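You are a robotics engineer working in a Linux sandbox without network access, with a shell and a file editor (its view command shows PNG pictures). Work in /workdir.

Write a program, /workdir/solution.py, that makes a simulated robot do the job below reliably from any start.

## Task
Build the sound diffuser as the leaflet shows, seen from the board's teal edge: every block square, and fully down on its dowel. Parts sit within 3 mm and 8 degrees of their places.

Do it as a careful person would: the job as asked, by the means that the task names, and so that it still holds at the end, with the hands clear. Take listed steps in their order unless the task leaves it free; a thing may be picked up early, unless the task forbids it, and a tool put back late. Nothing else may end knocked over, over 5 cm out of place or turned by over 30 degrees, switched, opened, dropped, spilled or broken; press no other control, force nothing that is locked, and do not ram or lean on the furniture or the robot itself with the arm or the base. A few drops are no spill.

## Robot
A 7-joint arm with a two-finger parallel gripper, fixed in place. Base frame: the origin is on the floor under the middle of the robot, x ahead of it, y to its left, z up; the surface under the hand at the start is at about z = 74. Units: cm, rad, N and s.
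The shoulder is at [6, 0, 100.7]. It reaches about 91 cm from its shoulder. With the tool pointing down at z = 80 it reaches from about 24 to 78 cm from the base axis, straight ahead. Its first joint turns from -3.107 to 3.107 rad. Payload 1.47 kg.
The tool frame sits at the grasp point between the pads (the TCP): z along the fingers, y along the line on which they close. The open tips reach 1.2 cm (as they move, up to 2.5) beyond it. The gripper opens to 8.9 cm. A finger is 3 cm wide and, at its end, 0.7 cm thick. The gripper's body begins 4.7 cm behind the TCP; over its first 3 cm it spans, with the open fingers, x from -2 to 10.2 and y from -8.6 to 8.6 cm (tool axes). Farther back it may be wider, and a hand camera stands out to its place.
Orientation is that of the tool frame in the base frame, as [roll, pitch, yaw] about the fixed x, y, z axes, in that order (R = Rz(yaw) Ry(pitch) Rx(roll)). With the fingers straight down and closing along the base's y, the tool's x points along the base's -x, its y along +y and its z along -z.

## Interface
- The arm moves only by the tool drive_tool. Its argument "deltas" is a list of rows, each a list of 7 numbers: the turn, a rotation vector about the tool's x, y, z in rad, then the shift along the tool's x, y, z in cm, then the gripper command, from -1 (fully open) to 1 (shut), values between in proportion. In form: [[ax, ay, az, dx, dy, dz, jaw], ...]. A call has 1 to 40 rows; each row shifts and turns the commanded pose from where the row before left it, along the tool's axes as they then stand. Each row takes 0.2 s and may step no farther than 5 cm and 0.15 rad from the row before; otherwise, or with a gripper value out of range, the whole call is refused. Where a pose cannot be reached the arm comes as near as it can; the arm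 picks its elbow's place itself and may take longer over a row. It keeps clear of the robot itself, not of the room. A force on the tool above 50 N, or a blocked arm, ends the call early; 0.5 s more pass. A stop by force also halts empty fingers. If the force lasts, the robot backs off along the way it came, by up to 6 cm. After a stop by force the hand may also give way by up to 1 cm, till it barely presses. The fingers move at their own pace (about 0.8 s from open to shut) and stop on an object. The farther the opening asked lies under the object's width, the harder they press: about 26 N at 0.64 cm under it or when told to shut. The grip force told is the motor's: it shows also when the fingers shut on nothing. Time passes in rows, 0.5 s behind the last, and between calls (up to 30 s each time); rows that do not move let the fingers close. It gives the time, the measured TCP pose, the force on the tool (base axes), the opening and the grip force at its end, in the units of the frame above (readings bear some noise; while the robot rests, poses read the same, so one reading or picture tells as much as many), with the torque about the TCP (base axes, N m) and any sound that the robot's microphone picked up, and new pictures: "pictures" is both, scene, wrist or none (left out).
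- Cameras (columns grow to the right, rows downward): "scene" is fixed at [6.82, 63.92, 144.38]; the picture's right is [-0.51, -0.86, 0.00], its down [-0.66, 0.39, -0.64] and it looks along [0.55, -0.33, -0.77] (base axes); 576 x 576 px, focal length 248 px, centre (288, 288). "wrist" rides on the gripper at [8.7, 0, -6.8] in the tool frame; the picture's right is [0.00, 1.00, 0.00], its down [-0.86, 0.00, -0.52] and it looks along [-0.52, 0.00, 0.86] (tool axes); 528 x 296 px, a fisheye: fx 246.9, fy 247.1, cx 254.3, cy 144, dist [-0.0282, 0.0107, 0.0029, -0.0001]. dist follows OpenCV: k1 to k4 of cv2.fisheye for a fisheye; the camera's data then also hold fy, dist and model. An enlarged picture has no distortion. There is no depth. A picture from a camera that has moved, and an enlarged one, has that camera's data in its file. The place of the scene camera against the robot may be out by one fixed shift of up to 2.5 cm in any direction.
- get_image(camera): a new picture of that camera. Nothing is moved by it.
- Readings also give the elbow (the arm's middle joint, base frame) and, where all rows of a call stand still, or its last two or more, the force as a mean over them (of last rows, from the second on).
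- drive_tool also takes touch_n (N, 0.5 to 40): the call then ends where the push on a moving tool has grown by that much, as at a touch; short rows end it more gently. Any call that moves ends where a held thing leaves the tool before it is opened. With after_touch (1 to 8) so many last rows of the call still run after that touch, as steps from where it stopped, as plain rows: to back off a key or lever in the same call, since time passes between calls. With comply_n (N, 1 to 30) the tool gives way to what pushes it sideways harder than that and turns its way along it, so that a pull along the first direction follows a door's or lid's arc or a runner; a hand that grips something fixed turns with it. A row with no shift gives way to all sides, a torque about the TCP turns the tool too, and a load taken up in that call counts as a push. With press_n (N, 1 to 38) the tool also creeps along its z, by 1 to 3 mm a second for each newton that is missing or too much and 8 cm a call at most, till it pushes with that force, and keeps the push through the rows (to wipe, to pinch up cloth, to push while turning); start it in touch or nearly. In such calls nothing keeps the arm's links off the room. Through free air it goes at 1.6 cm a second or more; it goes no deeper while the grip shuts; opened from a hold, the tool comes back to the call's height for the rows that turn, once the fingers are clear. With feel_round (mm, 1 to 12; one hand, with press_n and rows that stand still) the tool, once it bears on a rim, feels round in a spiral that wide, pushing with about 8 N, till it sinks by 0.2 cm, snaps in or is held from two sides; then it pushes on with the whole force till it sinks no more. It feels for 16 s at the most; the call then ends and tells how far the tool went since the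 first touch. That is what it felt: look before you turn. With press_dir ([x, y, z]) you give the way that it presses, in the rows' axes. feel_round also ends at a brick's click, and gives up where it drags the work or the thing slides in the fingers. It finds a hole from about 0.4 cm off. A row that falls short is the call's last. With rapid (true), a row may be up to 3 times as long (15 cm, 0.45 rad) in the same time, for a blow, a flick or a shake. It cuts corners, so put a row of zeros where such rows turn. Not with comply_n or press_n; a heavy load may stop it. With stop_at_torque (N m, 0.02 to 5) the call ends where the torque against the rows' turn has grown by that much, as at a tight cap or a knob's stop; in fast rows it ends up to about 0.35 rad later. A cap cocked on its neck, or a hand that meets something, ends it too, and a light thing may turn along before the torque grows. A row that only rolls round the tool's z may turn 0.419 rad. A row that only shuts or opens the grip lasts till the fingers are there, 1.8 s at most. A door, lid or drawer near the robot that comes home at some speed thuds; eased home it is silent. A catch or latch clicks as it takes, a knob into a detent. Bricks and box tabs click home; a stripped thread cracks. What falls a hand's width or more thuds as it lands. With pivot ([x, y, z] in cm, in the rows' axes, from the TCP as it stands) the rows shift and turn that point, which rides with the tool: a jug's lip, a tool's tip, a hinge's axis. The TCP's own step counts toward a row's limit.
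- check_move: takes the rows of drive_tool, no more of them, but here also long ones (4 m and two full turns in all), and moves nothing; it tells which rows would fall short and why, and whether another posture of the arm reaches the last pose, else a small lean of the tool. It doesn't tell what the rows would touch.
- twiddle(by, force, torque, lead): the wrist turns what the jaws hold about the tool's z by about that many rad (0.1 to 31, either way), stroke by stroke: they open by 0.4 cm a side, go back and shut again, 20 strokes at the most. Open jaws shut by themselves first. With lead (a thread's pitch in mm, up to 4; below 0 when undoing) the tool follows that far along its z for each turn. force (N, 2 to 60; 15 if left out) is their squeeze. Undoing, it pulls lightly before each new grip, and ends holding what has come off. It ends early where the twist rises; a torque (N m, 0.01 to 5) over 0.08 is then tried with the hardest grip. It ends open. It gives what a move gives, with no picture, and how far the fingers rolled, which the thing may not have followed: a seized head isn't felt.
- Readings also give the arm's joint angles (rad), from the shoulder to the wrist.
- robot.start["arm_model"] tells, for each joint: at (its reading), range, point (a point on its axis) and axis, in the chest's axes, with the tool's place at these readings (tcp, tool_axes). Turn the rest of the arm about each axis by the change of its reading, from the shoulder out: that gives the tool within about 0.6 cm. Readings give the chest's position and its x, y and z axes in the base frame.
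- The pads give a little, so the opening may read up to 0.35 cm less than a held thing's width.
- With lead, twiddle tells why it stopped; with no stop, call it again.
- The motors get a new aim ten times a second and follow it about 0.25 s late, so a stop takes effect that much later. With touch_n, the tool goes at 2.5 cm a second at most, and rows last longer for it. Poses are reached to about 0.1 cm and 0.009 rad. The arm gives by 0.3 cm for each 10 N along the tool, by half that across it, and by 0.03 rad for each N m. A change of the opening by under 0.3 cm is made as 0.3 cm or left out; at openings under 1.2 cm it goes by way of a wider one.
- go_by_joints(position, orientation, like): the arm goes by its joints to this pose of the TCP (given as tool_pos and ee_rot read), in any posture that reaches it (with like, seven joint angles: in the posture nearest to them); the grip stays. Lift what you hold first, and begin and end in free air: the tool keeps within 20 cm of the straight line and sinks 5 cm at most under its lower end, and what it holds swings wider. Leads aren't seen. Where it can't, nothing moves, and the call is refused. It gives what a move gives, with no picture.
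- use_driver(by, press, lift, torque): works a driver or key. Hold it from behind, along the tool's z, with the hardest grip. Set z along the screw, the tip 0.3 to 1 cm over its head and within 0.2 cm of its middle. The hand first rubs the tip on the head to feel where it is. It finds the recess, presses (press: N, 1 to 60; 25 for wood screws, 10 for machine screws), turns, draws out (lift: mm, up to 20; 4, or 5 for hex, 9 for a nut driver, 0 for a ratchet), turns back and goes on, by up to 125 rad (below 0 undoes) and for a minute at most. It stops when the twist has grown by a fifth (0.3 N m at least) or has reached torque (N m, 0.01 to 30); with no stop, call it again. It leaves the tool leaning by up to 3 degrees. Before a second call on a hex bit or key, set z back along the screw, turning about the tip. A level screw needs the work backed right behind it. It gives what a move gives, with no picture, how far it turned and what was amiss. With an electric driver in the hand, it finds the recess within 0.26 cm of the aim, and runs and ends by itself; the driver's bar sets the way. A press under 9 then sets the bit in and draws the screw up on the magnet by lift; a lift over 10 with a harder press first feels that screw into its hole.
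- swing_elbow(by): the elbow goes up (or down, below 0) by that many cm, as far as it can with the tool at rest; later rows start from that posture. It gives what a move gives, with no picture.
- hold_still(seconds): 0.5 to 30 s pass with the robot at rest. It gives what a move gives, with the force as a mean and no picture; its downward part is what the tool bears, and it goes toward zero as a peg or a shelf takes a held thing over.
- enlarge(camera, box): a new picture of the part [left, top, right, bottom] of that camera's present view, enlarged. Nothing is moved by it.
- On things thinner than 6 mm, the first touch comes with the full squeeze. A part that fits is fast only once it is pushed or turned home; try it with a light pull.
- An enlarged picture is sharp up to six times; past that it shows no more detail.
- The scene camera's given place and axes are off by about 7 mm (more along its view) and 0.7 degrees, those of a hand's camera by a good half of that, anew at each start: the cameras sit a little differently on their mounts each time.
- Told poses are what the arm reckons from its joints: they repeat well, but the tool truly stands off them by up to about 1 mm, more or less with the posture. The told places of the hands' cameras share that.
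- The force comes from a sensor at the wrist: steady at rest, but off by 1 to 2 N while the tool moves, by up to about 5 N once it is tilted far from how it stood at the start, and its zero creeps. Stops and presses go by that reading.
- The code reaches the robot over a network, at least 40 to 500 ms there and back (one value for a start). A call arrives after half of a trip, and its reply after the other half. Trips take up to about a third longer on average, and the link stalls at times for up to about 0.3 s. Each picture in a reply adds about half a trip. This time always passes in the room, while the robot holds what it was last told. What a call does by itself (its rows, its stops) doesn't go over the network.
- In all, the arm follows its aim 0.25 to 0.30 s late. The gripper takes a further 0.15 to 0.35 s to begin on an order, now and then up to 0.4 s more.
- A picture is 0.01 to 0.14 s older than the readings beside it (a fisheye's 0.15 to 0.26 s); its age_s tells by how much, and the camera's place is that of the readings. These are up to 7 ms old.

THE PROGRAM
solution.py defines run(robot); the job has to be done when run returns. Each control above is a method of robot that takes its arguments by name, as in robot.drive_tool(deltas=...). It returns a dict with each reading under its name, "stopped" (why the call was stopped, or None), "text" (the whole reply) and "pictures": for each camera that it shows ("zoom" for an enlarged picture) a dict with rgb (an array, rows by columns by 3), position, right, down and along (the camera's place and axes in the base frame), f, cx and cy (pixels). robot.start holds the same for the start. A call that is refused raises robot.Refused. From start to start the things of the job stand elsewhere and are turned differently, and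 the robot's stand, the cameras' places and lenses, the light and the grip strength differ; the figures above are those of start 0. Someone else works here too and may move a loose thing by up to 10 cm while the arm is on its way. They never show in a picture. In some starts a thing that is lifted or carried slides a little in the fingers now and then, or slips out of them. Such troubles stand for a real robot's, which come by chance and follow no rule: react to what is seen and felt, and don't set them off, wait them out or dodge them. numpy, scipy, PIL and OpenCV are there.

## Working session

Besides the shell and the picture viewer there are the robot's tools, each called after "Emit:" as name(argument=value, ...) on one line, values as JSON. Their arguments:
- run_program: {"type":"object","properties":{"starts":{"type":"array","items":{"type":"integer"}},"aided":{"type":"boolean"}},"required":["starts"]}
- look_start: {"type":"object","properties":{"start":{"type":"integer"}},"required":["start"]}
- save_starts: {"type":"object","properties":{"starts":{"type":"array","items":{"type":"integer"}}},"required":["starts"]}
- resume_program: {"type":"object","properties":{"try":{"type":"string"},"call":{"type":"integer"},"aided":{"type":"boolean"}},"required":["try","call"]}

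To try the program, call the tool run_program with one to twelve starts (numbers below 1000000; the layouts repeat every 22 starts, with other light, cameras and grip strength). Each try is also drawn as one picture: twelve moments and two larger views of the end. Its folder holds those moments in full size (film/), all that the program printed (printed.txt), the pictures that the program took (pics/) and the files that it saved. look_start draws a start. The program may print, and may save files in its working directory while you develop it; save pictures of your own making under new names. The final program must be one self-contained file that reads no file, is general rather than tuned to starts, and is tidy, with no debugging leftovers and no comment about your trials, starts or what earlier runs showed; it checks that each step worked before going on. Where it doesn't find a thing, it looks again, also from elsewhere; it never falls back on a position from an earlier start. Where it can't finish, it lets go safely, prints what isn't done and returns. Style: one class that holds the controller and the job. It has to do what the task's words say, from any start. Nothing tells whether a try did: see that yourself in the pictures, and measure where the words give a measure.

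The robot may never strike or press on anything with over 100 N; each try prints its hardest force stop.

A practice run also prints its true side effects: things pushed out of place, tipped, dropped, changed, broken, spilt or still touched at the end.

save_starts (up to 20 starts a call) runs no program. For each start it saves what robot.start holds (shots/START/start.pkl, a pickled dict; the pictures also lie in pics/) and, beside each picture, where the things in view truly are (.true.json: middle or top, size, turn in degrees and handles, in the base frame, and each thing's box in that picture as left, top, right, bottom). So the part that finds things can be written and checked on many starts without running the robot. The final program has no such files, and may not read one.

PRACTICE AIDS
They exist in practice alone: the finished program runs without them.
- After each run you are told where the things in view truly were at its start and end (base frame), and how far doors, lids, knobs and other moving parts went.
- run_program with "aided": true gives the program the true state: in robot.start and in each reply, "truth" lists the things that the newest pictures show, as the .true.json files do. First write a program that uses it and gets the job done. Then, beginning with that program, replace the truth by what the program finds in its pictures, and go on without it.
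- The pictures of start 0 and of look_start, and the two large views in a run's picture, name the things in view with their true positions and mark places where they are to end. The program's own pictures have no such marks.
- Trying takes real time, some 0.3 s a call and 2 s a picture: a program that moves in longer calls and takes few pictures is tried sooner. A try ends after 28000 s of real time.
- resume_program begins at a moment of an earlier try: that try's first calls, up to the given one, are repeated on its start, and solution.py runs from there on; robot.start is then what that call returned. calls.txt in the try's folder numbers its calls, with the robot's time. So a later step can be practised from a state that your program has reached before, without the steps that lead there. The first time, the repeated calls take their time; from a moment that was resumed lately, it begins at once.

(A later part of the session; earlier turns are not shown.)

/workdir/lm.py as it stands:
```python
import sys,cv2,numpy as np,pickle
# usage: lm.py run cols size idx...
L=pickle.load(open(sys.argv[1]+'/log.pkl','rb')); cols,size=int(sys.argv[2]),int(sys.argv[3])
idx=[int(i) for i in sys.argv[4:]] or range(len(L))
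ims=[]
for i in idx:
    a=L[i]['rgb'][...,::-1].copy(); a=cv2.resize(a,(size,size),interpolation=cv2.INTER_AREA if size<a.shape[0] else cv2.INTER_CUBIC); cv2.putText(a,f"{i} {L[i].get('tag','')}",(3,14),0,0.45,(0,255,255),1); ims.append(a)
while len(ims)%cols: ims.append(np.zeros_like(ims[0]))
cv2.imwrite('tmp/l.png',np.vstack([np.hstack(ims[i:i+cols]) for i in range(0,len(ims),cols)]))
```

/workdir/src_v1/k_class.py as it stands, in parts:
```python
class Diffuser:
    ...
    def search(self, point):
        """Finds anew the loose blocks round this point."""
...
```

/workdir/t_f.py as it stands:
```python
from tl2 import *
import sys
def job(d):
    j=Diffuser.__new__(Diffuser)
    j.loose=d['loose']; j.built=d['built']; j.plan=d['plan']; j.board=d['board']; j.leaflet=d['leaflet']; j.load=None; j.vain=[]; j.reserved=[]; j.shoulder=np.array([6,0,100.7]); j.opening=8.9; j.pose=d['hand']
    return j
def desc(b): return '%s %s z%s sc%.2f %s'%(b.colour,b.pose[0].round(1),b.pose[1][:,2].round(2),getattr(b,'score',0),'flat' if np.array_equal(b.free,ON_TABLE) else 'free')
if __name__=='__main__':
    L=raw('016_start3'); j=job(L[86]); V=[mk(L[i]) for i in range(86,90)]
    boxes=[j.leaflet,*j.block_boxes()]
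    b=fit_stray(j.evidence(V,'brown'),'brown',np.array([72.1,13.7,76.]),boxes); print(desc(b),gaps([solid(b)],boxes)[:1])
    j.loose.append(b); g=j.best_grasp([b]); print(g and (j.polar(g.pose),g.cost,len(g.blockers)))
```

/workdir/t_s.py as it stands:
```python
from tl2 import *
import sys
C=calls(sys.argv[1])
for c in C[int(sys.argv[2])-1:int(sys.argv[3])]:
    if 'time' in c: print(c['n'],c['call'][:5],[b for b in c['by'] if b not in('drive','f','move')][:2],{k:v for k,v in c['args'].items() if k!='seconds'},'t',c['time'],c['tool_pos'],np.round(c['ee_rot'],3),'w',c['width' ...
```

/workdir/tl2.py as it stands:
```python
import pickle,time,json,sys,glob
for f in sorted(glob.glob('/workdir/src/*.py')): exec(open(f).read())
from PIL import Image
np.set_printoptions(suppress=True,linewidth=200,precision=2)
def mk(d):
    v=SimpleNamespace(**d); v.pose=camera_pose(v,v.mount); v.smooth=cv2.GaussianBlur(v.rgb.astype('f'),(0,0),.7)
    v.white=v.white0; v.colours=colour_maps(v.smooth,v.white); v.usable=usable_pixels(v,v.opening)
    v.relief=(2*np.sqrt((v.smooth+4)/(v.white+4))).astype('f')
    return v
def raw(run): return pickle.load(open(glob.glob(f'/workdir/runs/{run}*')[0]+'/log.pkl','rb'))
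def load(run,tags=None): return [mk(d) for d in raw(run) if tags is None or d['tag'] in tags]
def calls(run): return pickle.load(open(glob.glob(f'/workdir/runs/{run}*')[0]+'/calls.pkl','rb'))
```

Emit:
run_program(starts=[13,18,100,101,102,103,104,105,106,107,108])

```text
start 13: the program ran to its end; ended at 1109 s after 685 calls; force stops 0; side effects: none; picture: runs/019_start13/film.png
truly, at the start (base frame, cm): medium diffuser block middle [38.1, 43.1, 77.8], turned 74.0 degrees; short diffuser block middle [26.4, 63.9, 75.3], turned 135.0 degrees; tall diffuser block middle [28.8, 25.6, 79.1], turned -177.0 degrees; low diffuser block middle [73.5, 7.3, 76.5], turned 100.0 degrees; medium diffuser block middle [19.5, 53.0, 77.8], turned 111.0 degrees; low diffuser block middle [48.0, 7.3, 76.5], turned 82.0 degrees; tall diffuser block middle [85.1, 5.0, 79.1], turned -57.0 degrees; medium diffuser block middle [64.2, -8.4, 77.8], turned 109.0 degrees; short diffuser block middle [63.5, 9.0, 75.3], turned 66.0 degrees; medium diffuser block middle [30.1, 54.0, 77.8], turned 53.0 degrees; low diffuser block middle [56.3, -1.6, 76.5], turned -167.0 degrees; short diffuser block middle [29.0, 38.2, 75.3], turned 123.0 degrees; tall diffuser block middle [81.1, 12.7, 79.1], turned 155.0 degrees; tall diffuser block middle [51.2, 63.5, 79.1], turned 111.0 degrees; low diffuser block middle [46.3, 48.8, 76.5], turned 92.0 degrees; short diffuser block middle [37.8, 16.3, 75.3], turned -95.0 degrees
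truly, at the end (base frame, cm): medium diffuser block middle [63.3, 24.8, 79.3], turned 44.0 degrees; short diffuser block middle [60.4, 21.9, 76.8], turned 45.0 degrees; tall diffuser block middle [57.4, 30.7, 80.6], turned -135.0 degrees; low diffuser block middle [54.5, 16.0, 78.0], turned 135.0 degrees; medium diffuser block middle [48.6, 27.8, 79.3], turned 45.0 degrees; low diffuser block middle [48.7, 33.6, 78.0], turned 135.0 degrees; tall diffuser block middle [57.5, 19.0, 80.6], turned -45.0 degrees; medium diffuser block middle [57.4, 24.9, 79.3], turned 135.0 degrees; short diffuser block middle [54.5, 21.9, 76.8], turned 45.0 degrees; medium diffuser block middle [51.6, 36.6, 79.3], turned 45.0 degrees; low diffuser block middle [60.4, 27.8, 78.0], turned -135.0 degrees; short diffuser block middle [48.6, 21.9, 76.8], turned 135.0 degrees; tall diffuser block middle [51.6, 30.7, 80.6], turned -135.0 degrees; tall diffuser block middle [42.8, 27.8, 80.6], turned 135.0 degrees; low diffuser block middle [51.6, 24.8, 78.0], turned 135.0 degrees; short diffuser block middle [54.5, 33.7, 76.8], turned -45.0 degrees
Looking again: a block slipped out of the fingers.
The diffuser is built.
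built 17 calls 685 pics 123 t 1108.6

start 18: the program ran to its end; ended at 1246 s after 712 calls; force stops 0; side effects: none; picture: runs/019_start18/film.png
truly, at the start (base frame, cm): medium diffuser block middle [18.5, 41.1, 77.8], turned 174.0 degrees; short diffuser block middle [18.9, 53.9, 75.3], turned -97.0 degrees; tall diffuser block middle [26.1, 49.1, 79.1], turned -43.0 degrees; low diffuser block middle [42.8, 23.3, 76.5], turned -57.0 degrees; medium diffuser block middle [34.5, 50.3, 77.8], turned 20.0 degrees; low diffuser block middle [74.9, -0.3, 76.5], turned -14.0 degrees; tall diffuser block middle [64.8, 1.5, 79.1], turned 31.0 degrees; medium diffuser block middle [83.1, 23.9, 77.8], turned -104.0 degrees; short diffuser block middle [67.9, 28.2, 75.3], turned -14.0 degrees; medium diffuser block middle [35.6, 58.5, 77.8], turned 34.0 degrees; low diffuser block middle [44.7, 15.1, 76.5], turned 107.0 degrees; short diffuser block middle [23.1, 60.2, 75.3], turned 46.0 degrees; tall diffuser block middle [69.2, 8.6, 79.1], turned -31.0 degrees; tall diffuser block middle [11.4, 59.9, 79.1], turned 44.0 degrees; low diffuser block middle [25.6, 68.5, 76.5], turned -146.0 degrees; short diffuser block middle [9.6, 50.8, 75.3], turned -140.0 degrees
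truly, at the end (base frame, cm): medium diffuser block middle [45.2, 38.2, 79.3], turned -45.0 degrees; short diffuser block middle [45.2, 32.4, 76.8], turned 135.0 degrees; tall diffuser block middle [54.0, 41.2, 80.6], turned -45.0 degrees; low diffuser block middle [42.3, 35.3, 78.0], turned -45.0 degrees; medium diffuser block middle [59.9, 35.3, 79.3], turned 45.0 degrees; low diffuser block middle [57.0, 38.3, 78.0], turned 45.0 degrees; tall diffuser block middle [48.2, 41.2, 80.6], turned 45.0 degrees; medium diffuser block middle [54.0, 35.3, 79.3], turned -45.0 degrees; short diffuser block middle [57.0, 32.4, 76.8], turned 45.0 degrees; medium diffuser block middle [48.2, 47.1, 79.3], turned -45.0 degrees; low diffuser block middle [51.1, 26.5, 78.0], turned 135.0 degrees; short diffuser block middle [51.1, 44.1, 76.8], turned 45.0 degrees; tall diffuser block middle [54.0, 29.4, 80.6], turned 45.0 degrees; tall diffuser block middle [39.4, 38.2, 80.6], turned 44.0 degrees; low diffuser block middle [48.2, 35.3, 78.0], turned -135.0 degrees; short diffuser block middle [51.1, 32.4, 76.8], turned -135.0 degrees
Looking again: a block slipped out of the fingers.
Looking again: a block slipped out of the fingers.
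The diffuser is built.
built 17 calls 712 pics 141 t 1245.5

start 100: the program ran to its end; ended at 1069 s after 614 calls; force stops 0; side effects: df low1 on the floor; picture: runs/019_start100/film.png
truly, at the start (base frame, cm): medium diffuser block middle [15.1, 56.2, 77.8], turned -111.0 degrees; short diffuser block middle [24.1, 75.9, 75.3], turned -178.0 degrees; tall diffuser block middle [44.1, 62.5, 79.1], turned -64.0 degrees; low diffuser block middle [46.0, 13.3, 76.5], turned -54.0 degrees; medium diffuser block middle [6.8, 58.9, 77.8], turned -118.0 degrees; low diffuser block middle [31.1, 28.6, 76.5], turned -144.0 degrees; tall diffuser block middle [74.5, 13.2, 79.1], turned -4.0 degrees; medium diffuser block middle [61.4, 21.3, 77.8], turned 27.0 degrees; short diffuser block middle [58.1, 12.7, 75.3], turned -164.0 degrees; medium diffuser block middle [30.5, 43.4, 77.8], turned 166.0 degrees; low diffuser block middle [71.1, 22.6, 76.5], turned -85.0 degrees; short diffuser block middle [31.6, 67.3, 75.3], turned -177.0 degrees; tall diffuser block middle [74.9, -5.9, 79.1], turned 76.0 degrees; tall diffuser block middle [33.3, 58.9, 79.1], turned 26.0 degrees; low diffuser block middle [35.6, 48.6, 76.5], turned 14.0 degrees; short diffuser block middle [53.7, 51.9, 75.3], turned 25.0 degrees
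truly, at the end (base frame, cm): medium diffuser block middle [15.1, 56.2, 77.8], turned -111.0 degrees; short diffuser block middle [45.2, 32.4, 76.8], turned 135.0 degrees; tall diffuser block middle [44.1, 62.5, 79.1], turned -64.0 degrees; low diffuser block middle [56.9, 38.3, 78.0], turned -45.0 degrees; medium diffuser block middle [6.8, 58.9, 77.8], turned -118.0 degrees; tall diffuser block middle [74.5, 13.2, 79.1], turned -4.0 degrees; medium diffuser block middle [61.4, 21.3, 77.8], turned 27.0 degrees; short diffuser block middle [51.1, 44.2, 76.8], turned -45.0 degrees; medium diffuser block middle [30.5, 43.4, 77.8], turned 166.0 degrees; low diffuser block middle [48.1, 35.4, 78.0], turned -135.0 degrees; short diffuser block middle [51.0, 32.4, 76.8], turned 135.0 degrees; tall diffuser block middle [74.9, -5.9, 79.1], turned 76.0 degrees; tall diffuser block middle [33.3, 58.9, 79.1], turned 26.0 degrees; low diffuser block middle [42.3, 35.4, 78.0], turned 45.0 degrees; short diffuser block middle [56.9, 32.4, 76.8], turned 45.0 degrees; low diffuser block middle [45.2, 44.2, 78.0], turned 135.0 degrees
Looking again: a block slipped out of the fingers.
Looking again: a red block can't be found.
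Looking again: a red block can't be found.
Looking again: a red block can't be found.
Looking again: a red block can't be found.
Looking again: a red block can't be found.
Looking again: a red block can't be found.
Looking again: a red block can't be found.
Not finished: a red block can't be found. Blocks still to be set: red, brown, brown, brown, brown, tan, tan, tan, tan.
built 8 calls 614 pics 148 t 1068.7

start 101: the program ran to its end; ended at 945 s after 571 calls; force stops 0; side effects: none; picture: runs/019_start101/film.png
truly, at the start (base frame, cm): medium diffuser block middle [38.1, 43.1, 77.8], turned 74.0 degrees; short diffuser block middle [26.4, 63.9, 75.3], turned 135.0 degrees; tall diffuser block middle [28.8, 25.6, 79.1], turned -177.0 degrees; low diffuser block middle [73.5, 7.3, 76.5], turned 100.0 degrees; medium diffuser block middle [19.5, 53.0, 77.8], turned 111.0 degrees; low diffuser block middle [48.0, 7.3, 76.5], turned 82.0 degrees; tall diffuser block middle [85.1, 5.0, 79.1], turned -57.0 degrees; medium diffuser block middle [64.2, -8.4, 77.8], turned 109.0 degrees; short diffuser block middle [63.5, 9.0, 75.3], turned 66.0 degrees; medium diffuser block middle [30.1, 54.0, 77.8], turned 53.0 degrees; low diffuser block middle [56.3, -1.6, 76.5], turned -167.0 degrees; short diffuser block middle [29.0, 38.2, 75.3], turned 123.0 degrees; tall diffuser block middle [81.1, 12.7, 79.1], turned 155.0 degrees; tall diffuser block middle [51.2, 63.5, 79.1], turned 111.0 degrees; low diffuser block middle [46.3, 48.8, 76.5], turned 92.0 degrees; short diffuser block middle [37.8, 16.3, 75.3], turned -95.0 degrees
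truly, at the end (base frame, cm): medium diffuser block middle [63.4, 24.7, 79.3], turned 45.0 degrees; short diffuser block middle [60.5, 21.8, 76.8], turned 45.0 degrees; tall diffuser block middle [57.5, 30.6, 80.6], turned 135.0 degrees; low diffuser block middle [54.6, 15.9, 78.0], turned 135.0 degrees; medium diffuser block middle [48.7, 27.7, 79.3], turned 45.0 degrees; low diffuser block middle [48.8, 33.5, 78.0], turned 135.0 degrees; tall diffuser block middle [57.5, 18.9, 80.6], turned -45.0 degrees; medium diffuser block middle [57.5, 24.7, 79.3], turned 135.0 degrees; short diffuser block middle [54.6, 21.8, 76.8], turned 45.0 degrees; medium diffuser block middle [51.7, 36.5, 79.3], turned 45.0 degrees; low diffuser block middle [60.5, 27.7, 78.0], turned -135.0 degrees; short diffuser block middle [48.8, 21.8, 76.8], turned 135.0 degrees; tall diffuser block middle [51.7, 30.6, 80.6], turned -135.0 degrees; tall diffuser block middle [42.9, 27.7, 80.6], turned 135.0 degrees; low diffuser block middle [51.7, 24.7, 78.0], turned 45.0 degrees; short diffuser block middle [54.6, 33.5, 76.8], turned -44.0 degrees
The diffuser is built.
built 17 calls 571 pics 102 t 944.9

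start 102: the program ran to its end; ended at 1165 s after 586 calls; force stops 0; side effects: none; picture: runs/019_start102/film.png
truly, at the start (base frame, cm): medium diffuser block middle [35.1, 79.1, 77.8], turned 130.0 degrees; short diffuser block middle [11.8, 58.2, 75.3], turned 66.0 degrees; tall diffuser block middle [40.6, 57.2, 79.1], turned -130.0 degrees; low diffuser block middle [50.7, 18.5, 76.5], turned 20.0 degrees; medium diffuser block middle [24.1, 48.0, 77.8], turned -140.0 degrees; low diffuser block middle [43.5, 26.0, 76.5], turned -41.0 degrees; tall diffuser block middle [73.6, 21.7, 79.1], turned -35.0 degrees; medium diffuser block middle [74.9, 29.7, 77.8], turned -150.0 degrees; short diffuser block middle [67.5, 35.2, 75.3], turned 168.0 degrees; medium diffuser block middle [35.0, 32.0, 77.8], turned -170.0 degrees; low diffuser block middle [71.0, 3.5, 76.5], turned 83.0 degrees; short diffuser block middle [42.4, 74.1, 75.3], turned 29.0 degrees; tall diffuser block middle [59.1, 20.3, 79.1], turned 11.0 degrees; tall diffuser block middle [27.7, 66.1, 79.1], turned -8.0 degrees; low diffuser block middle [19.7, 69.4, 76.5], turned 98.0 degrees; short diffuser block middle [31.8, 56.3, 75.3], turned 54.0 degrees
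truly, at the end (base frame, cm): medium diffuser block middle [45.2, 45.4, 79.3], turned 135.0 degrees; short diffuser block middle [51.1, 51.2, 76.8], turned 45.0 degrees; tall diffuser block middle [39.3, 45.3, 80.6], turned 135.0 degrees; low diffuser block middle [42.2, 42.5, 78.0], turned 45.0 degrees; medium diffuser block middle [48.1, 54.2, 79.3], turned -45.0 degrees; low diffuser block middle [45.2, 51.2, 78.0], turned 135.0 degrees; tall diffuser block middle [54.0, 36.5, 80.6], turned -45.0 degrees; medium diffuser block middle [54.0, 42.4, 79.3], turned -135.0 degrees; short diffuser block middle [56.9, 39.5, 76.8], turned 44.0 degrees; medium diffuser block middle [59.8, 42.4, 79.3], turned -135.0 degrees; low diffuser block middle [56.9, 45.4, 78.0], turned 135.0 degrees; short diffuser block middle [45.2, 39.5, 76.8], turned -45.0 degrees; tall diffuser block middle [48.1, 48.3, 80.6], turned 45.0 degrees; tall diffuser block middle [54.0, 48.3, 80.6], turned -45.0 degrees; low diffuser block middle [48.1, 42.5, 78.0], turned -45.0 degrees; short diffuser block middle [51.1, 39.5, 76.8], turned 45.0 degrees
The diffuser is built.
built 17 calls 586 pics 103 t 1164.8

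start 103: the program ran to its end; ended at 1191 s after 646 calls; force stops 0; side effects: none; picture: runs/019_start103/film.png
truly, at the start (base frame, cm): medium diffuser block middle [23.3, 30.9, 77.8], turned 119.0 degrees; short diffuser block middle [18.1, 69.4, 75.3], turned -7.0 degrees; tall diffuser block middle [25.9, 64.3, 79.1], turned -69.0 degrees; low diffuser block middle [50.0, 8.1, 76.5], turned -57.0 degrees; medium diffuser block middle [51.3, 47.6, 77.8], turned 45.0 degrees; low diffuser block middle [51.1, 25.0, 76.5], turned -31.0 degrees; tall diffuser block middle [72.8, 21.1, 79.1], turned -82.0 degrees; medium diffuser block middle [44.1, 18.6, 77.8], turned 149.0 degrees; short diffuser block middle [53.4, 16.5, 75.3], turned 76.0 degrees; medium diffuser block middle [2.1, 51.9, 77.8], turned 34.0 degrees; low diffuser block middle [69.4, 29.6, 76.5], turned 158.0 degrees; short diffuser block middle [46.6, 53.0, 75.3], turned 110.0 degrees; tall diffuser block middle [60.6, 13.6, 79.1], turned 157.0 degrees; tall diffuser block middle [27.3, 77.2, 79.1], turned 0.0 degrees; low diffuser block middle [17.0, 39.0, 76.5], turned -165.0 degrees; short diffuser block middle [28.5, 55.1, 75.3], turned 49.0 degrees
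truly, at the end (base frame, cm): medium diffuser block middle [43.4, 38.8, 79.3], turned 135.0 degrees; short diffuser block middle [40.5, 47.7, 76.8], turned -135.0 degrees; tall diffuser block middle [43.4, 33.0, 80.6], turned -135.0 degrees; low diffuser block middle [40.5, 30.1, 78.0], turned 45.0 degrees; medium diffuser block middle [34.6, 41.8, 79.3], turned -45.0 degrees; low diffuser block middle [34.6, 47.7, 78.0], turned -45.0 degrees; tall diffuser block middle [43.4, 44.7, 80.6], turned -45.0 degrees; medium diffuser block middle [49.3, 38.8, 79.3], turned 135.0 degrees; short diffuser block middle [34.6, 35.9, 76.8], turned -46.0 degrees; medium diffuser block middle [37.5, 50.6, 79.3], turned -45.0 degrees; low diffuser block middle [31.7, 38.8, 78.0], turned 134.0 degrees; short diffuser block middle [40.5, 35.9, 76.8], turned 45.0 degrees; tall diffuser block middle [37.5, 44.7, 80.6], turned -135.0 degrees; tall diffuser block middle [28.8, 41.8, 80.6], turned -45.0 degrees; low diffuser block middle [37.5, 38.9, 78.0], turned 135.0 degrees; short diffuser block middle [46.4, 35.9, 76.8], turned 44.0 degrees
Looking again: a block is not where it was.
The diffuser is built.
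built 17 calls 646 pics 116 t 1190.9

start 104: the program ran to its end; ended at 1161 s after 585 calls; force stops 0; side effects: none; picture: runs/019_start104/film.png
truly, at the start (base frame, cm): medium diffuser block middle [81.8, 33.8, 77.8], turned -91.0 degrees; short diffuser block middle [43.8, 7.1, 75.3], turned 108.0 degrees; tall diffuser block middle [54.0, 12.4, 79.1], turned -122.0 degrees; low diffuser block middle [48.6, -46.4, 76.5], turned -30.0 degrees; medium diffuser block middle [42.1, 18.8, 77.8], turned 83.0 degrees; low diffuser block middle [58.5, -28.0, 76.5], turned -148.0 degrees; tall diffuser block middle [46.7, -36.2, 79.1], turned 9.0 degrees; medium diffuser block middle [76.8, -10.0, 77.8], turned 18.0 degrees; short diffuser block middle [69.7, -30.3, 75.3], turned 61.0 degrees; medium diffuser block middle [46.5, 27.2, 77.8], turned -85.0 degrees; low diffuser block middle [41.2, -14.0, 76.5], turned 179.0 degrees; short diffuser block middle [75.7, 24.4, 75.3], turned 98.0 degrees; tall diffuser block middle [43.8, -28.6, 79.1], turned 80.0 degrees; tall diffuser block middle [58.3, 25.4, 79.1], turned -176.0 degrees; low diffuser block middle [46.7, -5.9, 76.5], turned -164.0 degrees; short diffuser block middle [65.2, 29.8, 75.3], turned -135.0 degrees
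truly, at the end (base frame, cm): medium diffuser block middle [59.0, -4.9, 79.3], turned -91.0 degrees; short diffuser block middle [59.0, -13.2, 76.8], turned 179.0 degrees; tall diffuser block middle [54.9, -0.7, 80.6], turned 180.0 degrees; low diffuser block middle [63.2, -0.7, 78.0], turned 0.0 degrees; medium diffuser block middle [67.3, -17.3, 79.3], turned 90.0 degrees; low diffuser block middle [54.9, -4.9, 78.0], turned -90.0 degrees; tall diffuser block middle [63.1, -4.9, 80.6], turned 90.0 degrees; medium diffuser block middle [63.1, -13.2, 79.3], turned 90.0 degrees; short diffuser block middle [67.3, -4.9, 76.8], turned 90.0 degrees; medium diffuser block middle [67.3, -0.7, 79.3], turned -90.0 degrees; low diffuser block middle [67.3, -13.2, 78.0], turned 180.0 degrees; short diffuser block middle [54.9, -9.0, 76.8], turned 90.0 degrees; tall diffuser block middle [59.0, -17.3, 80.6], turned 90.0 degrees; tall diffuser block middle [67.3, -9.0, 80.6], turned 180.0 degrees; low diffuser block middle [59.0, -9.0, 78.0], turned 180.0 degrees; short diffuser block middle [63.1, -17.4, 76.8], turned 180.0 degrees
The diffuser is built.
built 17 calls 585 pics 103 t 1160.8

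start 105: the program ran to its end; ended at 915 s after 515 calls; force stops 0; side effects: none; picture: runs/019_start105/film.png
truly, at the start (base frame, cm): medium diffuser block middle [18.8, 48.7, 77.8], turned -139.0 degrees; short diffuser block middle [9.6, 62.2, 75.3], turned 19.0 degrees; tall diffuser block middle [27.5, 50.5, 79.1], turned 116.0 degrees; low diffuser block middle [50.8, 1.9, 76.5], turned 100.0 degrees; medium diffuser block middle [23.6, 42.6, 77.8], turned 160.0 degrees; low diffuser block middle [65.5, -0.1, 76.5], turned -9.0 degrees; tall diffuser block middle [63.5, 11.2, 79.1], turned 73.0 degrees; medium diffuser block middle [58.5, 25.1, 77.8], turned -37.0 degrees; short diffuser block middle [69.8, 22.7, 75.3], turned 63.0 degrees; medium diffuser block middle [2.8, 56.4, 77.8], turned -76.0 degrees; low diffuser block middle [46.0, 11.7, 76.5], turned -138.0 degrees; short diffuser block middle [50.7, 50.6, 75.3], turned 132.0 degrees; tall diffuser block middle [72.0, 14.1, 79.1], turned -126.0 degrees; tall diffuser block middle [28.6, 61.7, 79.1], turned 116.0 degrees; low diffuser block middle [27.5, 75.4, 76.5], turned -133.0 degrees; short diffuser block middle [44.2, 54.8, 75.3], turned -77.0 degrees
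truly, at the end (base frame, cm): medium diffuser block middle [38.0, 38.3, 79.3], turned -135.0 degrees; short diffuser block middle [43.8, 44.2, 76.8], turned 46.0 degrees; tall diffuser block middle [40.9, 41.2, 80.6], turned 136.0 degrees; low diffuser block middle [49.7, 38.3, 78.0], turned 135.0 degrees; medium diffuser block middle [46.8, 35.3, 79.3], turned 136.0 degrees; low diffuser block middle [35.1, 35.4, 78.0], turned 135.0 degrees; tall diffuser block middle [46.8, 41.2, 80.6], turned 136.0 degrees; medium diffuser block middle [52.7, 35.4, 79.3], turned -44.0 degrees; short diffuser block middle [49.8, 32.4, 76.8], turned 45.0 degrees; medium diffuser block middle [40.9, 47.1, 79.3], turned -135.0 degrees; low diffuser block middle [38.0, 44.2, 78.0], turned -134.0 degrees; short diffuser block middle [43.9, 32.4, 76.8], turned 45.0 degrees; tall diffuser block middle [46.8, 29.5, 80.6], turned -135.0 degrees; tall diffuser block middle [32.1, 38.3, 80.6], turned 45.0 degrees; low diffuser block middle [43.9, 26.5, 78.0], turned -135.0 degrees; short diffuser block middle [38.0, 32.4, 76.8], turned 135.0 degrees
The diffuser is built.
built 17 calls 515 pics 96 t 914.6

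start 106: the program ran to its end; ended at 1120 s after 614 calls; force stops 0; side effects: none; picture: runs/019_start106/film.png
truly, at the start (base frame, cm): medium diffuser block middle [18.5, 41.1, 77.8], turned 174.0 degrees; short diffuser block middle [18.9, 53.9, 75.3], turned -97.0 degrees; tall diffuser block middle [26.1, 49.1, 79.1], turned -43.0 degrees; low diffuser block middle [42.8, 23.3, 76.5], turned -57.0 degrees; medium diffuser block middle [34.5, 50.3, 77.8], turned 20.0 degrees; low diffuser block middle [74.9, -0.3, 76.5], turned -14.0 degrees; tall diffuser block middle [64.8, 1.5, 79.1], turned 31.0 degrees; medium diffuser block middle [83.1, 23.9, 77.8], turned -104.0 degrees; short diffuser block middle [67.9, 28.2, 75.3], turned -14.0 degrees; medium diffuser block middle [35.6, 58.5, 77.8], turned 34.0 degrees; low diffuser block middle [44.7, 15.1, 76.5], turned 107.0 degrees; short diffuser block middle [23.1, 60.2, 75.3], turned 46.0 degrees; tall diffuser block middle [69.2, 8.6, 79.1], turned -31.0 degrees; tall diffuser block middle [11.4, 59.9, 79.1], turned 44.0 degrees; low diffuser block middle [25.6, 68.5, 76.5], turned -146.0 degrees; short diffuser block middle [9.6, 50.8, 75.3], turned -140.0 degrees
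truly, at the end (base frame, cm): medium diffuser block middle [48.0, 47.2, 79.3], turned 135.0 degrees; short diffuser block middle [45.1, 32.5, 76.8], turned 135.0 degrees; tall diffuser block middle [53.9, 41.3, 80.6], turned -45.0 degrees; low diffuser block middle [51.0, 26.7, 78.0], turned -45.0 degrees; medium diffuser block middle [53.9, 35.4, 79.3], turned 45.0 degrees; low diffuser block middle [56.8, 38.4, 78.0], turned 45.0 degrees; tall diffuser block middle [48.0, 41.3, 80.6], turned 45.0 degrees; medium diffuser block middle [45.1, 38.4, 79.3], turned -45.0 degrees; short diffuser block middle [56.9, 32.5, 76.8], turned 45.0 degrees; medium diffuser block middle [59.8, 35.5, 79.3], turned -45.0 degrees; low diffuser block middle [42.2, 35.4, 78.0], turned 135.0 degrees; short diffuser block middle [51.0, 44.3, 76.8], turned 45.0 degrees; tall diffuser block middle [53.9, 29.6, 80.6], turned 45.0 degrees; tall diffuser block middle [39.2, 38.4, 80.6], turned 45.0 degrees; low diffuser block middle [48.0, 35.5, 78.0], turned -135.0 degrees; short diffuser block middle [51.0, 32.5, 76.8], turned -135.0 degrees
Looking again: a block is not where it was.
The diffuser is built.
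built 17 calls 614 pics 115 t 1119.9

start 107: the program ran to its end; ended at 1664 s after 953 calls; force stops 0; side effects: none; picture: runs/019_start107/film.png
truly, at the start (base frame, cm): medium diffuser block middle [21.6, 73.4, 77.8], turned -145.0 degrees; short diffuser block middle [10.0, 62.6, 75.3], turned -110.0 degrees; tall diffuser block middle [24.5, 59.5, 79.1], turned -34.0 degrees; low diffuser block middle [55.3, 14.6, 76.5], turned -116.0 degrees; medium diffuser block middle [23.8, 36.5, 77.8], turned -59.0 degrees; low diffuser block middle [65.8, 33.0, 76.5], turned 101.0 degrees; tall diffuser block middle [65.5, 16.3, 79.1], turned 127.0 degrees; medium diffuser block middle [74.7, 8.9, 77.8], turned -30.0 degrees; short diffuser block middle [57.8, 23.8, 75.3], turned 170.0 degrees; medium diffuser block middle [17.1, 42.6, 77.8], turned -103.0 degrees; low diffuser block middle [60.9, 45.3, 76.5], turned 171.0 degrees; short diffuser block middle [28.0, 49.3, 75.3], turned 98.0 degrees; tall diffuser block middle [76.6, 21.6, 79.1], turned 109.0 degrees; tall diffuser block middle [32.3, 64.6, 79.1], turned -78.0 degrees; low diffuser block middle [25.8, 81.1, 76.5], turned -98.0 degrees; short diffuser block middle [41.7, 22.8, 75.3], turned 167.0 degrees
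truly, at the end (base frame, cm): medium diffuser block middle [41.6, 41.9, 79.3], turned -135.0 degrees; short diffuser block middle [47.5, 47.7, 76.8], turned -135.0 degrees; tall diffuser block middle [50.4, 44.8, 80.6], turned -45.0 degrees; low diffuser block middle [38.7, 38.9, 78.0], turned 135.0 degrees; medium diffuser block middle [56.3, 38.9, 79.3], turned -45.0 degrees; low diffuser block middle [53.4, 41.9, 78.0], turned 135.0 degrees; tall diffuser block middle [44.6, 44.8, 80.6], turned 135.0 degrees; medium diffuser block middle [50.4, 38.9, 79.3], turned 45.0 degrees; short diffuser block middle [53.4, 36.0, 76.8], turned 135.0 degrees; medium diffuser block middle [44.6, 50.6, 79.3], turned -135.0 degrees; low diffuser block middle [44.5, 38.9, 78.0], turned -135.0 degrees; short diffuser block middle [47.5, 36.0, 76.8], turned -135.0 degrees; tall diffuser block middle [35.8, 41.8, 80.6], turned 135.0 degrees; tall diffuser block middle [50.4, 33.1, 80.6], turned -135.0 degrees; low diffuser block middle [47.5, 30.1, 78.0], turned -135.0 degrees; short diffuser block middle [41.6, 36.0, 76.8], turned -45.0 degrees
Looking again: a block slipped out of the fingers.
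Looking again: a block slipped out of the fingers.
Looking again: a block slipped out of the fingers.
Looking again: a block slipped out of the fingers.
Looking again: a block slipped out of the fingers.
The diffuser is built.
built 17 calls 953 pics 201 t 1664.3

start 108: the program ran to its end; ended at 1615 s after 948 calls; force stops 0; side effects: none; picture: runs/019_start108/film.png
truly, at the start (base frame, cm): medium diffuser block middle [16.2, 49.8, 77.8], turned 9.0 degrees; short diffuser block middle [33.2, 61.3, 75.3], turned -74.0 degrees; tall diffuser block middle [56.0, 50.1, 79.1], turned -9.0 degrees; low diffuser block middle [54.5, 21.1, 76.5], turned 166.0 degrees; medium diffuser block middle [7.8, 52.8, 77.8], turned -150.0 degrees; low diffuser block middle [34.4, 22.9, 76.5], turned -140.0 degrees; tall diffuser block middle [66.6, 9.4, 79.1], turned -143.0 degrees; medium diffuser block middle [67.8, 37.2, 77.8], turned 63.0 degrees; short diffuser block middle [52.9, 11.6, 75.3], turned -58.0 degrees; medium diffuser block middle [25.7, 50.8, 77.8], turned 12.0 degrees; low diffuser block middle [72.6, 27.6, 76.5], turned -62.0 degrees; short diffuser block middle [36.8, 29.9, 75.3], turned 120.0 degrees; tall diffuser block middle [63.0, 28.7, 79.1], turned -170.0 degrees; tall diffuser block middle [36.2, 77.9, 79.1], turned 167.0 degrees; low diffuser block middle [13.1, 71.3, 76.5], turned 122.0 degrees; short diffuser block middle [26.2, 71.4, 75.3], turned -64.0 degrees
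truly, at the end (base frame, cm): medium diffuser block middle [56.2, 39.0, 79.3], turned -43.0 degrees; short diffuser block middle [41.6, 36.1, 76.8], turned 135.0 degrees; tall diffuser block middle [44.5, 44.9, 80.6], turned -45.0 degrees; low diffuser block middle [41.6, 47.8, 78.0], turned -135.0 degrees; medium diffuser block middle [44.5, 50.7, 79.3], turned 135.0 degrees; low diffuser block middle [53.3, 41.9, 78.0], turned -135.0 degrees; tall diffuser block middle [50.4, 44.9, 80.6], turned -135.0 degrees; medium diffuser block middle [41.5, 41.9, 79.3], turned 45.0 degrees; short diffuser block middle [47.4, 47.8, 76.8], turned -135.0 degrees; medium diffuser block middle [50.3, 39.0, 79.3], turned -45.0 degrees; low diffuser block middle [47.4, 30.2, 78.0], turned -45.0 degrees; short diffuser block middle [53.3, 36.1, 76.8], turned 135.0 degrees; tall diffuser block middle [50.4, 33.1, 80.6], turned 135.0 degrees; tall diffuser block middle [35.7, 41.9, 80.6], turned 45.0 degrees; low diffuser block middle [44.5, 39.0, 78.0], turned 45.0 degrees; short diffuser block middle [47.4, 36.1, 76.8], turned -135.0 degrees
Looking again: a block slipped out of the fingers.
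Looking again: a block slipped out of the fingers.
Looking again: a block slipped out of the fingers.
The diffuser is built.
built 17 calls 948 pics 185 t 1614.6
```

```bash
cd /workdir && export OMP_NUM_THREADS=1 && ./tr.sh 019_start100 | head -12 | cut -c1-170; n=$(grep LOST runs/019_start100/trace.txt | head -1 | cut -d' ' -f1); grep -B3 LOST runs/019_start100/trace.txt | cut -c1-170; python3 t_s.py 019_start100 $((n-3)) $((n+2)) | cut -c1-200; python3 - <<'E'
from t_f import *
C=calls('019_start100')
for c in C:
    if 'thud' in c.get('text','') or 'sound' in c.get('text',''): print(c['n'],[l for l in c['text'].split('\n') if 'thud' in l or 'sound' in l])
L=raw('019_start100'); print([(i,x['n'],x['tag']) for i,x in enumerate(L)][22:66:2])
E
grep -h LOST runs/01[589]_*/trace.txt | cut -c1-140
```

```text
== 019_start100
30 t51 unfold None 
158 t276 measure_load True [-0.3 0. 0.75] 17.5 
175 t312 measure_load True [0.05 0. 1.06] 0.7 
201 t359 LOST [31.05 28.51 85.89] [-7.2 -18.98 10.33] ['rest', 'drive', 'drive', 'move', 'carry', 'carry'] 
204 t364 unfold None 
229 t400 find_stray red None 4s 
229 t400 survey 16 ['red'] [] 
267 t476 short [-0.11 -0.04 -0.92] [63.48 0.65 88.75 0.14 -0.01] [0.998, 0.7, -0.501, 1.36, 0.333, 1.173, -0.323] 
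357 t643 unfold None 
382 t680 find_stray red None 4s 
382 t680 survey 16 ['red'] [] 
191 t341 inspect True (2, 0) [-0.15 -0.03  0.55] 0.1 0.98 0.98
191 t341 choose 0 red [31.1 28.6 76.5] z[0. 0. 1.] sc0.88 flat [38.06  0.85 79.47 -0.2   0.  ] o6.2 c0 0s
199 t356 pick w 4.0
201 t359 LOST [31.05 28.51 85.89] [ -7.2  -18.98  10.33] ['rest', 'drive', 'drive', 'move', 'carry', 'carry']
198 drive ['approach', 'pick'] {'deltas': (5, -0.3932584269662922), 'touch_n': 5} t 353.9 [31.05, 28.55, 79.5] [ 3.14 -0.    0.63] w 6.24 F [-0.8, -0.4, -0.4] 
199 drive ['set_fingers', 'pick'] {'deltas': (3, 1.0)} t 355.9 [31.05, 28.55, 79.51] [ 3.14 -0.    0.63] w 4.0 F [-0.5, -0.5, -0.3] 
200 drive ['carry', 'carry'] {'deltas': (6, 1.0)} t 357.8 [31.05, 28.52, 85.9] [ 3.14 -0.    0.63] w 2.91 F [-0.6, -0.5, -0.5] 
201 hold_ ['rest', 'carry'] {} t 359.1 [31.05, 28.51, 85.89] [ 3.14 -0.    0.63] w 0.0 F [-0.6, -0.5, -0.5] 
202 drive ['rise', 'review'] {'deltas': (4, 1.0)} t 360.6 [31.03, 28.55, 89.69] [ 3.14 -0.    0.63] w 0.0 F [-0.7, -0.5, -0.6] 
203 drive ['go_home', 'review'] {'deltas': (8, 1.0)} t 362.9 [37.66, 36.07, 106.01] [-3.14 -0.2   0.85] w 0.0 F [-0.7, -0.6, -0.7] 
201 ['heard: thud']
[(22, 76, 'set_on'), (24, 99, 'approach'), (26, 108, 'set_on'), (28, 123, 'approach'), (30, 132, 'set_on'), (32, 149, 'approach'), (34, 158, 'park'), (36, 169, 'approach'), (38, 191, 'set_on'), (40, 197, 'approach'), (42, 211, 'survey'), (44, 217, 'survey'), (46, 223, 'survey'), (48, 229, 'survey'), (50, 235, 'look_round_review'), (52, 241, 'look_round_review'), (54, 247, 'approach'), (56, 257, 'set_on'), (58, 272, 'approach'), (60, 282, 'set_on'), (62, 307, 'approach'), (64, 317, 'set_on')]
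73 t118 LOST [16.79 57.27 84.56] [-32.49  -8.74   9.07] ['drive', 'drive', 'move', 'carry', 'carry', 'set_on']
123 t214 LOST [42.95 50.13 86.9 ] [-8.99  4.78 11.43] ['drive', 'drive', 'move', 'carry', 'carry', 'set_on']
188 t316 LOST [47.28 36.03 83.18] [ 4.04 -2.19  7.73] ['rest', 'drive', 'drive', 'move', 'carry', 'carry']
378 t680 LOST [54.25 22.56 88.63] [18.48 -6.8  13.16] ['drive', 'drive', 'move', 'carry', 'carry', 'set_on']
692 t1239 LOST [37.34 48.6  94.77] [-11.87  -0.39  19.33] ['drive', 'drive', 'move', 'carry', 'carry', 'set_on']
864 t1535 LOST [76.46 21.57 86.87] [34.82  8.34 11.43] ['rest', 'drive', 'drive', 'move', 'carry', 'carry']
88 t158 LOST [54.57 40.12 81.8 ] [-3.78  5.92  6.33] ['rest', 'drive', 'drive', 'lower', 'insert', 'f']
666 t1318 LOST [59.61  9.31 95.81] [ 21.47 -12.32  20.3 ] ['drive', 'drive', 'move', 'carry', 'carry', 'set_on']
73 t110 LOST [50.99 37.16 81.99] [-4.16  6.28  6.54] ['rest', 'drive', 'drive', 'move', 'carry', 'carry']
547 t924 LOST [32.27 37.81 93.16] [-17.98  -6.6   17.68] ['drive', 'drive', 'move', 'carry', 'carry', 'set_on']
636 t1073 LOST [78.07  8.6  86.83] [35.07  5.21 11.39] ['rest', 'drive', 'drive', 'move', 'carry', 'carry']
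146 t237 LOST [14.35 39.63 83.2 ] [-31.51 -18.27   7.61] ['drive', 'drive', 'move', 'carry', 'carry', 'set_on']
420 t715 LOST [60.65  7.62 91.14] [23.65 -7.74 15.73] ['rest', 'drive', 'drive', 'move', 'carry', 'carry']
618 t1060 LOST [39.75 17.11 91.83] [  2.23 -15.83  16.34] ['rest', 'drive', 'drive', 'move', 'carry', 'carry']
758 t1293 LOST [74.01  0.16 86.97] [38.37 -3.31 11.61] ['drive', 'drive', 'move', 'carry', 'carry', 'park']
522 t859 LOST [43.49 59.63 87.18] [-30.56  16.75  11.72] ['drive', 'drive', 'move', 'carry', 'carry', 'park']
160 t268 LOST [25.01 51.09 89.65] [-27.56  -7.4   14.17] ['drive', 'drive', 'move', 'carry', 'carry', 'set_on']
278 t484 LOST [71.47 15.92 87.8 ] [30.15  0.74 12.32] ['drive', 'drive', 'move', 'carry', 'carry', 'set_on']
640 t1117 LOST [64.85  1.52 97.93] [ 35.8  -13.95  22.4 ] ['rest', 'drive', 'drive', 'move', 'carry', 'carry']
245 t504 LOST [34.75 28.29 85.69] [ 15.57 -11.55  10.23] ['drive', 'drive', 'move', 'carry', 'carry', 'set_on']
559 t1139 LOST [50.53 16.03 95.51] [35.41 -9.2  20.1 ] ['drive', 'drive', 'move', 'carry', 'carry', 'set_on']
72 t110 LOST [44.06 48.44 83.94] [-32.43  -6.92   8.38] ['drive', 'drive', 'move', 'carry', 'carry', 'set_on']
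367 t612 LOST [48.77 27.78 91.24] [-11.64  -2.37  15.73] ['drive', 'drive', 'move', 'carry', 'carry', 'set_on']
75 t122 LOST [47.24 47.81 84.65] [-4.28  6.22  9.17] ['rest', 'drive', 'drive', 'move', 'carry', 'carry']
132 t233 LOST [25.71 30.15 83.79] [ -7.02 -21.49   8.23] ['drive', 'drive', 'move', 'carry', 'carry', 'park']
393 t725 LOST [70.52 19.67 89.66] [32.16  2.69 14.25] ['drive', 'drive', 'move', 'carry', 'carry', 'set_on']
201 t359 LOST [31.05 28.51 85.89] [ -7.2  -18.98  10.33] ['rest', 'drive', 'drive', 'move', 'carry', 'carry']
120 t207 LOST [40.21 42.42 83.32] [-5.43 -2.68  7.86] ['drive', 'drive', 'move', 'carry', 'carry', 'set_on']
222 t376 LOST [41.64 22.86 84.72] [  9.44 -15.47   9.23] ['drive', 'drive', 'move', 'carry', 'carry', 'set_on']
361 t637 LOST [54.08 23.07 88.58] [18.03 -6.53 13.1 ] ['drive', 'drive', 'move', 'carry', 'carry', 'set_on']
428 t749 LOST [36.16 30.84 85.9 ] [ -0.14 -13.69  10.42] ['drive', 'drive', 'move', 'carry', 'carry', 'set_on']
844 t1476 LOST [71.52 18.26 86.86] [33.76  2.46 11.39] ['drive', 'drive', 'move', 'carry', 'carry', 'park']
98 t154 LOST [40.72 54.69 83.29] [-13.83   6.37   7.73] ['drive', 'drive', 'move', 'carry', 'carry', 'set_on']
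575 t987 LOST [63.03 28.68 95.23] [20.34  3.78 19.8 ] ['drive', 'drive', 'move', 'carry', 'carry', 'set_on']
716 t1215 LOST [28.54 64.1  98.19] [-29.1    4.31  22.57] ['rest', 'drive', 'drive', 'move', 'carry', 'carry']
538 t872 LOST [74.37  4.79 94.77] [30.28  0.11 19.23] ['rest', 'drive', 'drive', 'move', 'carry', 'carry']
285 t497 LOST [48.09 19.96 85.87] [ 10.78 -12.95  10.34] ['rest', 'drive', 'drive', 'move', 'carry', 'carry']
376 t642 LOST [18.54 41.03 89.49] [-25.03 -18.99  14.01] ['drive', 'drive', 'move', 'carry', 'carry', 'set_on']
```

```bash
cd /workdir && export OMP_NUM_THREADS=1 && python3 lm.py runs/019_start100 3 330 39 40 47; ls runs/019_start100/film | head -20
```

```text
00_0s.png
01_39s.png
02_72s.png
03_122s.png
04_177s.png
05_252s.png
06_350s.png
07_483s.png
08_634s.png
09_786s.png
10_922s.png
11_1069s.png
```

View /workdir/tmp/l.png

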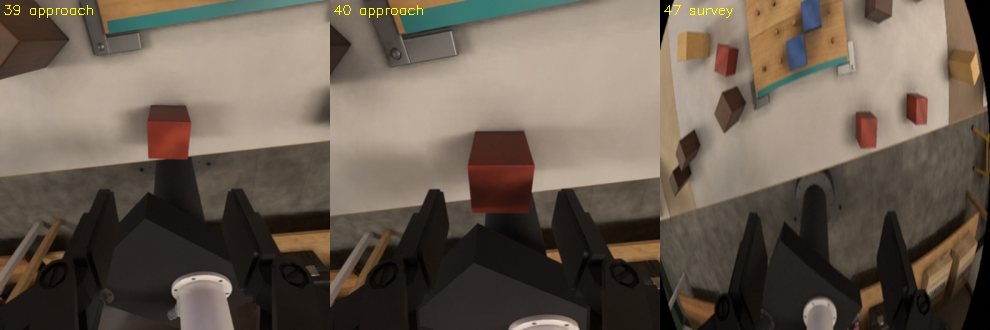

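```bash
cd /workdir && python3 - <<'E'
import glob,re,numpy as np
H=dict(blue=2.54,red=5.08,brown=7.62,tan=10.16); R=[]
for f in sorted(glob.glob('runs/01[0-9]_*/trace.txt')):
    lost=None; col=None; inj=False
    for l in open(f):
        w=l.split()
        if len(w)<4: continue
        if w[2]=='choose': col=w[4]
        if w[2]=='INJECT': inj=True
        if w[2]=='LOST' and col in H: lost=np.array(re.search(r'\[(.*?)\]',l).group(1).split(),float),col,inj; inj=False
        if w[2]=='find_stray' and lost is not None and w[3]==lost[1]:
            m=re.search(r'\[(.*?)\]',l); p,c,i=lost; lost=None
            if not i: R.append((round(p[2]-74.4-H[c],1),c[:2],round(float(np.hypot(*(np.array(m.group(1).split(),float)[:2]-p[:2]))),1) if m else None))
for lo,hi in ((0,5),(5,7),(7,10),(10,30)):
    print(lo,hi,[(c,d) for h,c,d in sorted(set(R),key=lambda r:(r[0],r[1])) if lo<=h<hi])
E
```

```text
0 5 [('ta', 0.3), ('ta', 1.9), ('ta', 0.5), ('ta', 0.7), ('ta', 5.0), ('bl', 2.1), ('bl', 1.0)]
5 7 [('bl', 5.1), ('bl', 1.7), ('bl', 7.2), ('re', 3.3), ('bl', 2.0), ('re', 1.5), ('bl', 1.2), ('bl', 11.4), ('bl', 12.8), ('re', None), ('re', 2.4), ('re', 1.6), ('bl', 2.4)]
7 10 [('bl', 2.5), ('ta', 0.3), ('br', 4.7), ('bl', 0.6), ('bl', 8.7), ('bl', 2.4), ('re', 7.0), ('ta', 14.7), ('br', 12.5), ('re', 2.7), ('re', 12.1), ('br', 15.9), ('bl', 6.0), ('re', 2.4)]
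10 30 [('bl', 12.8), ('ta', 5.8), ('re', 7.6), ('ta', 0.3), ('ta', 6.8), ('br', 10.5), ('ta', 6.3), ('ta', 6.2), ('bl', 6.5), ('bl', 5.7), ('br', 2.6), ('ta', 8.1), ('ta', 8.9)]
```

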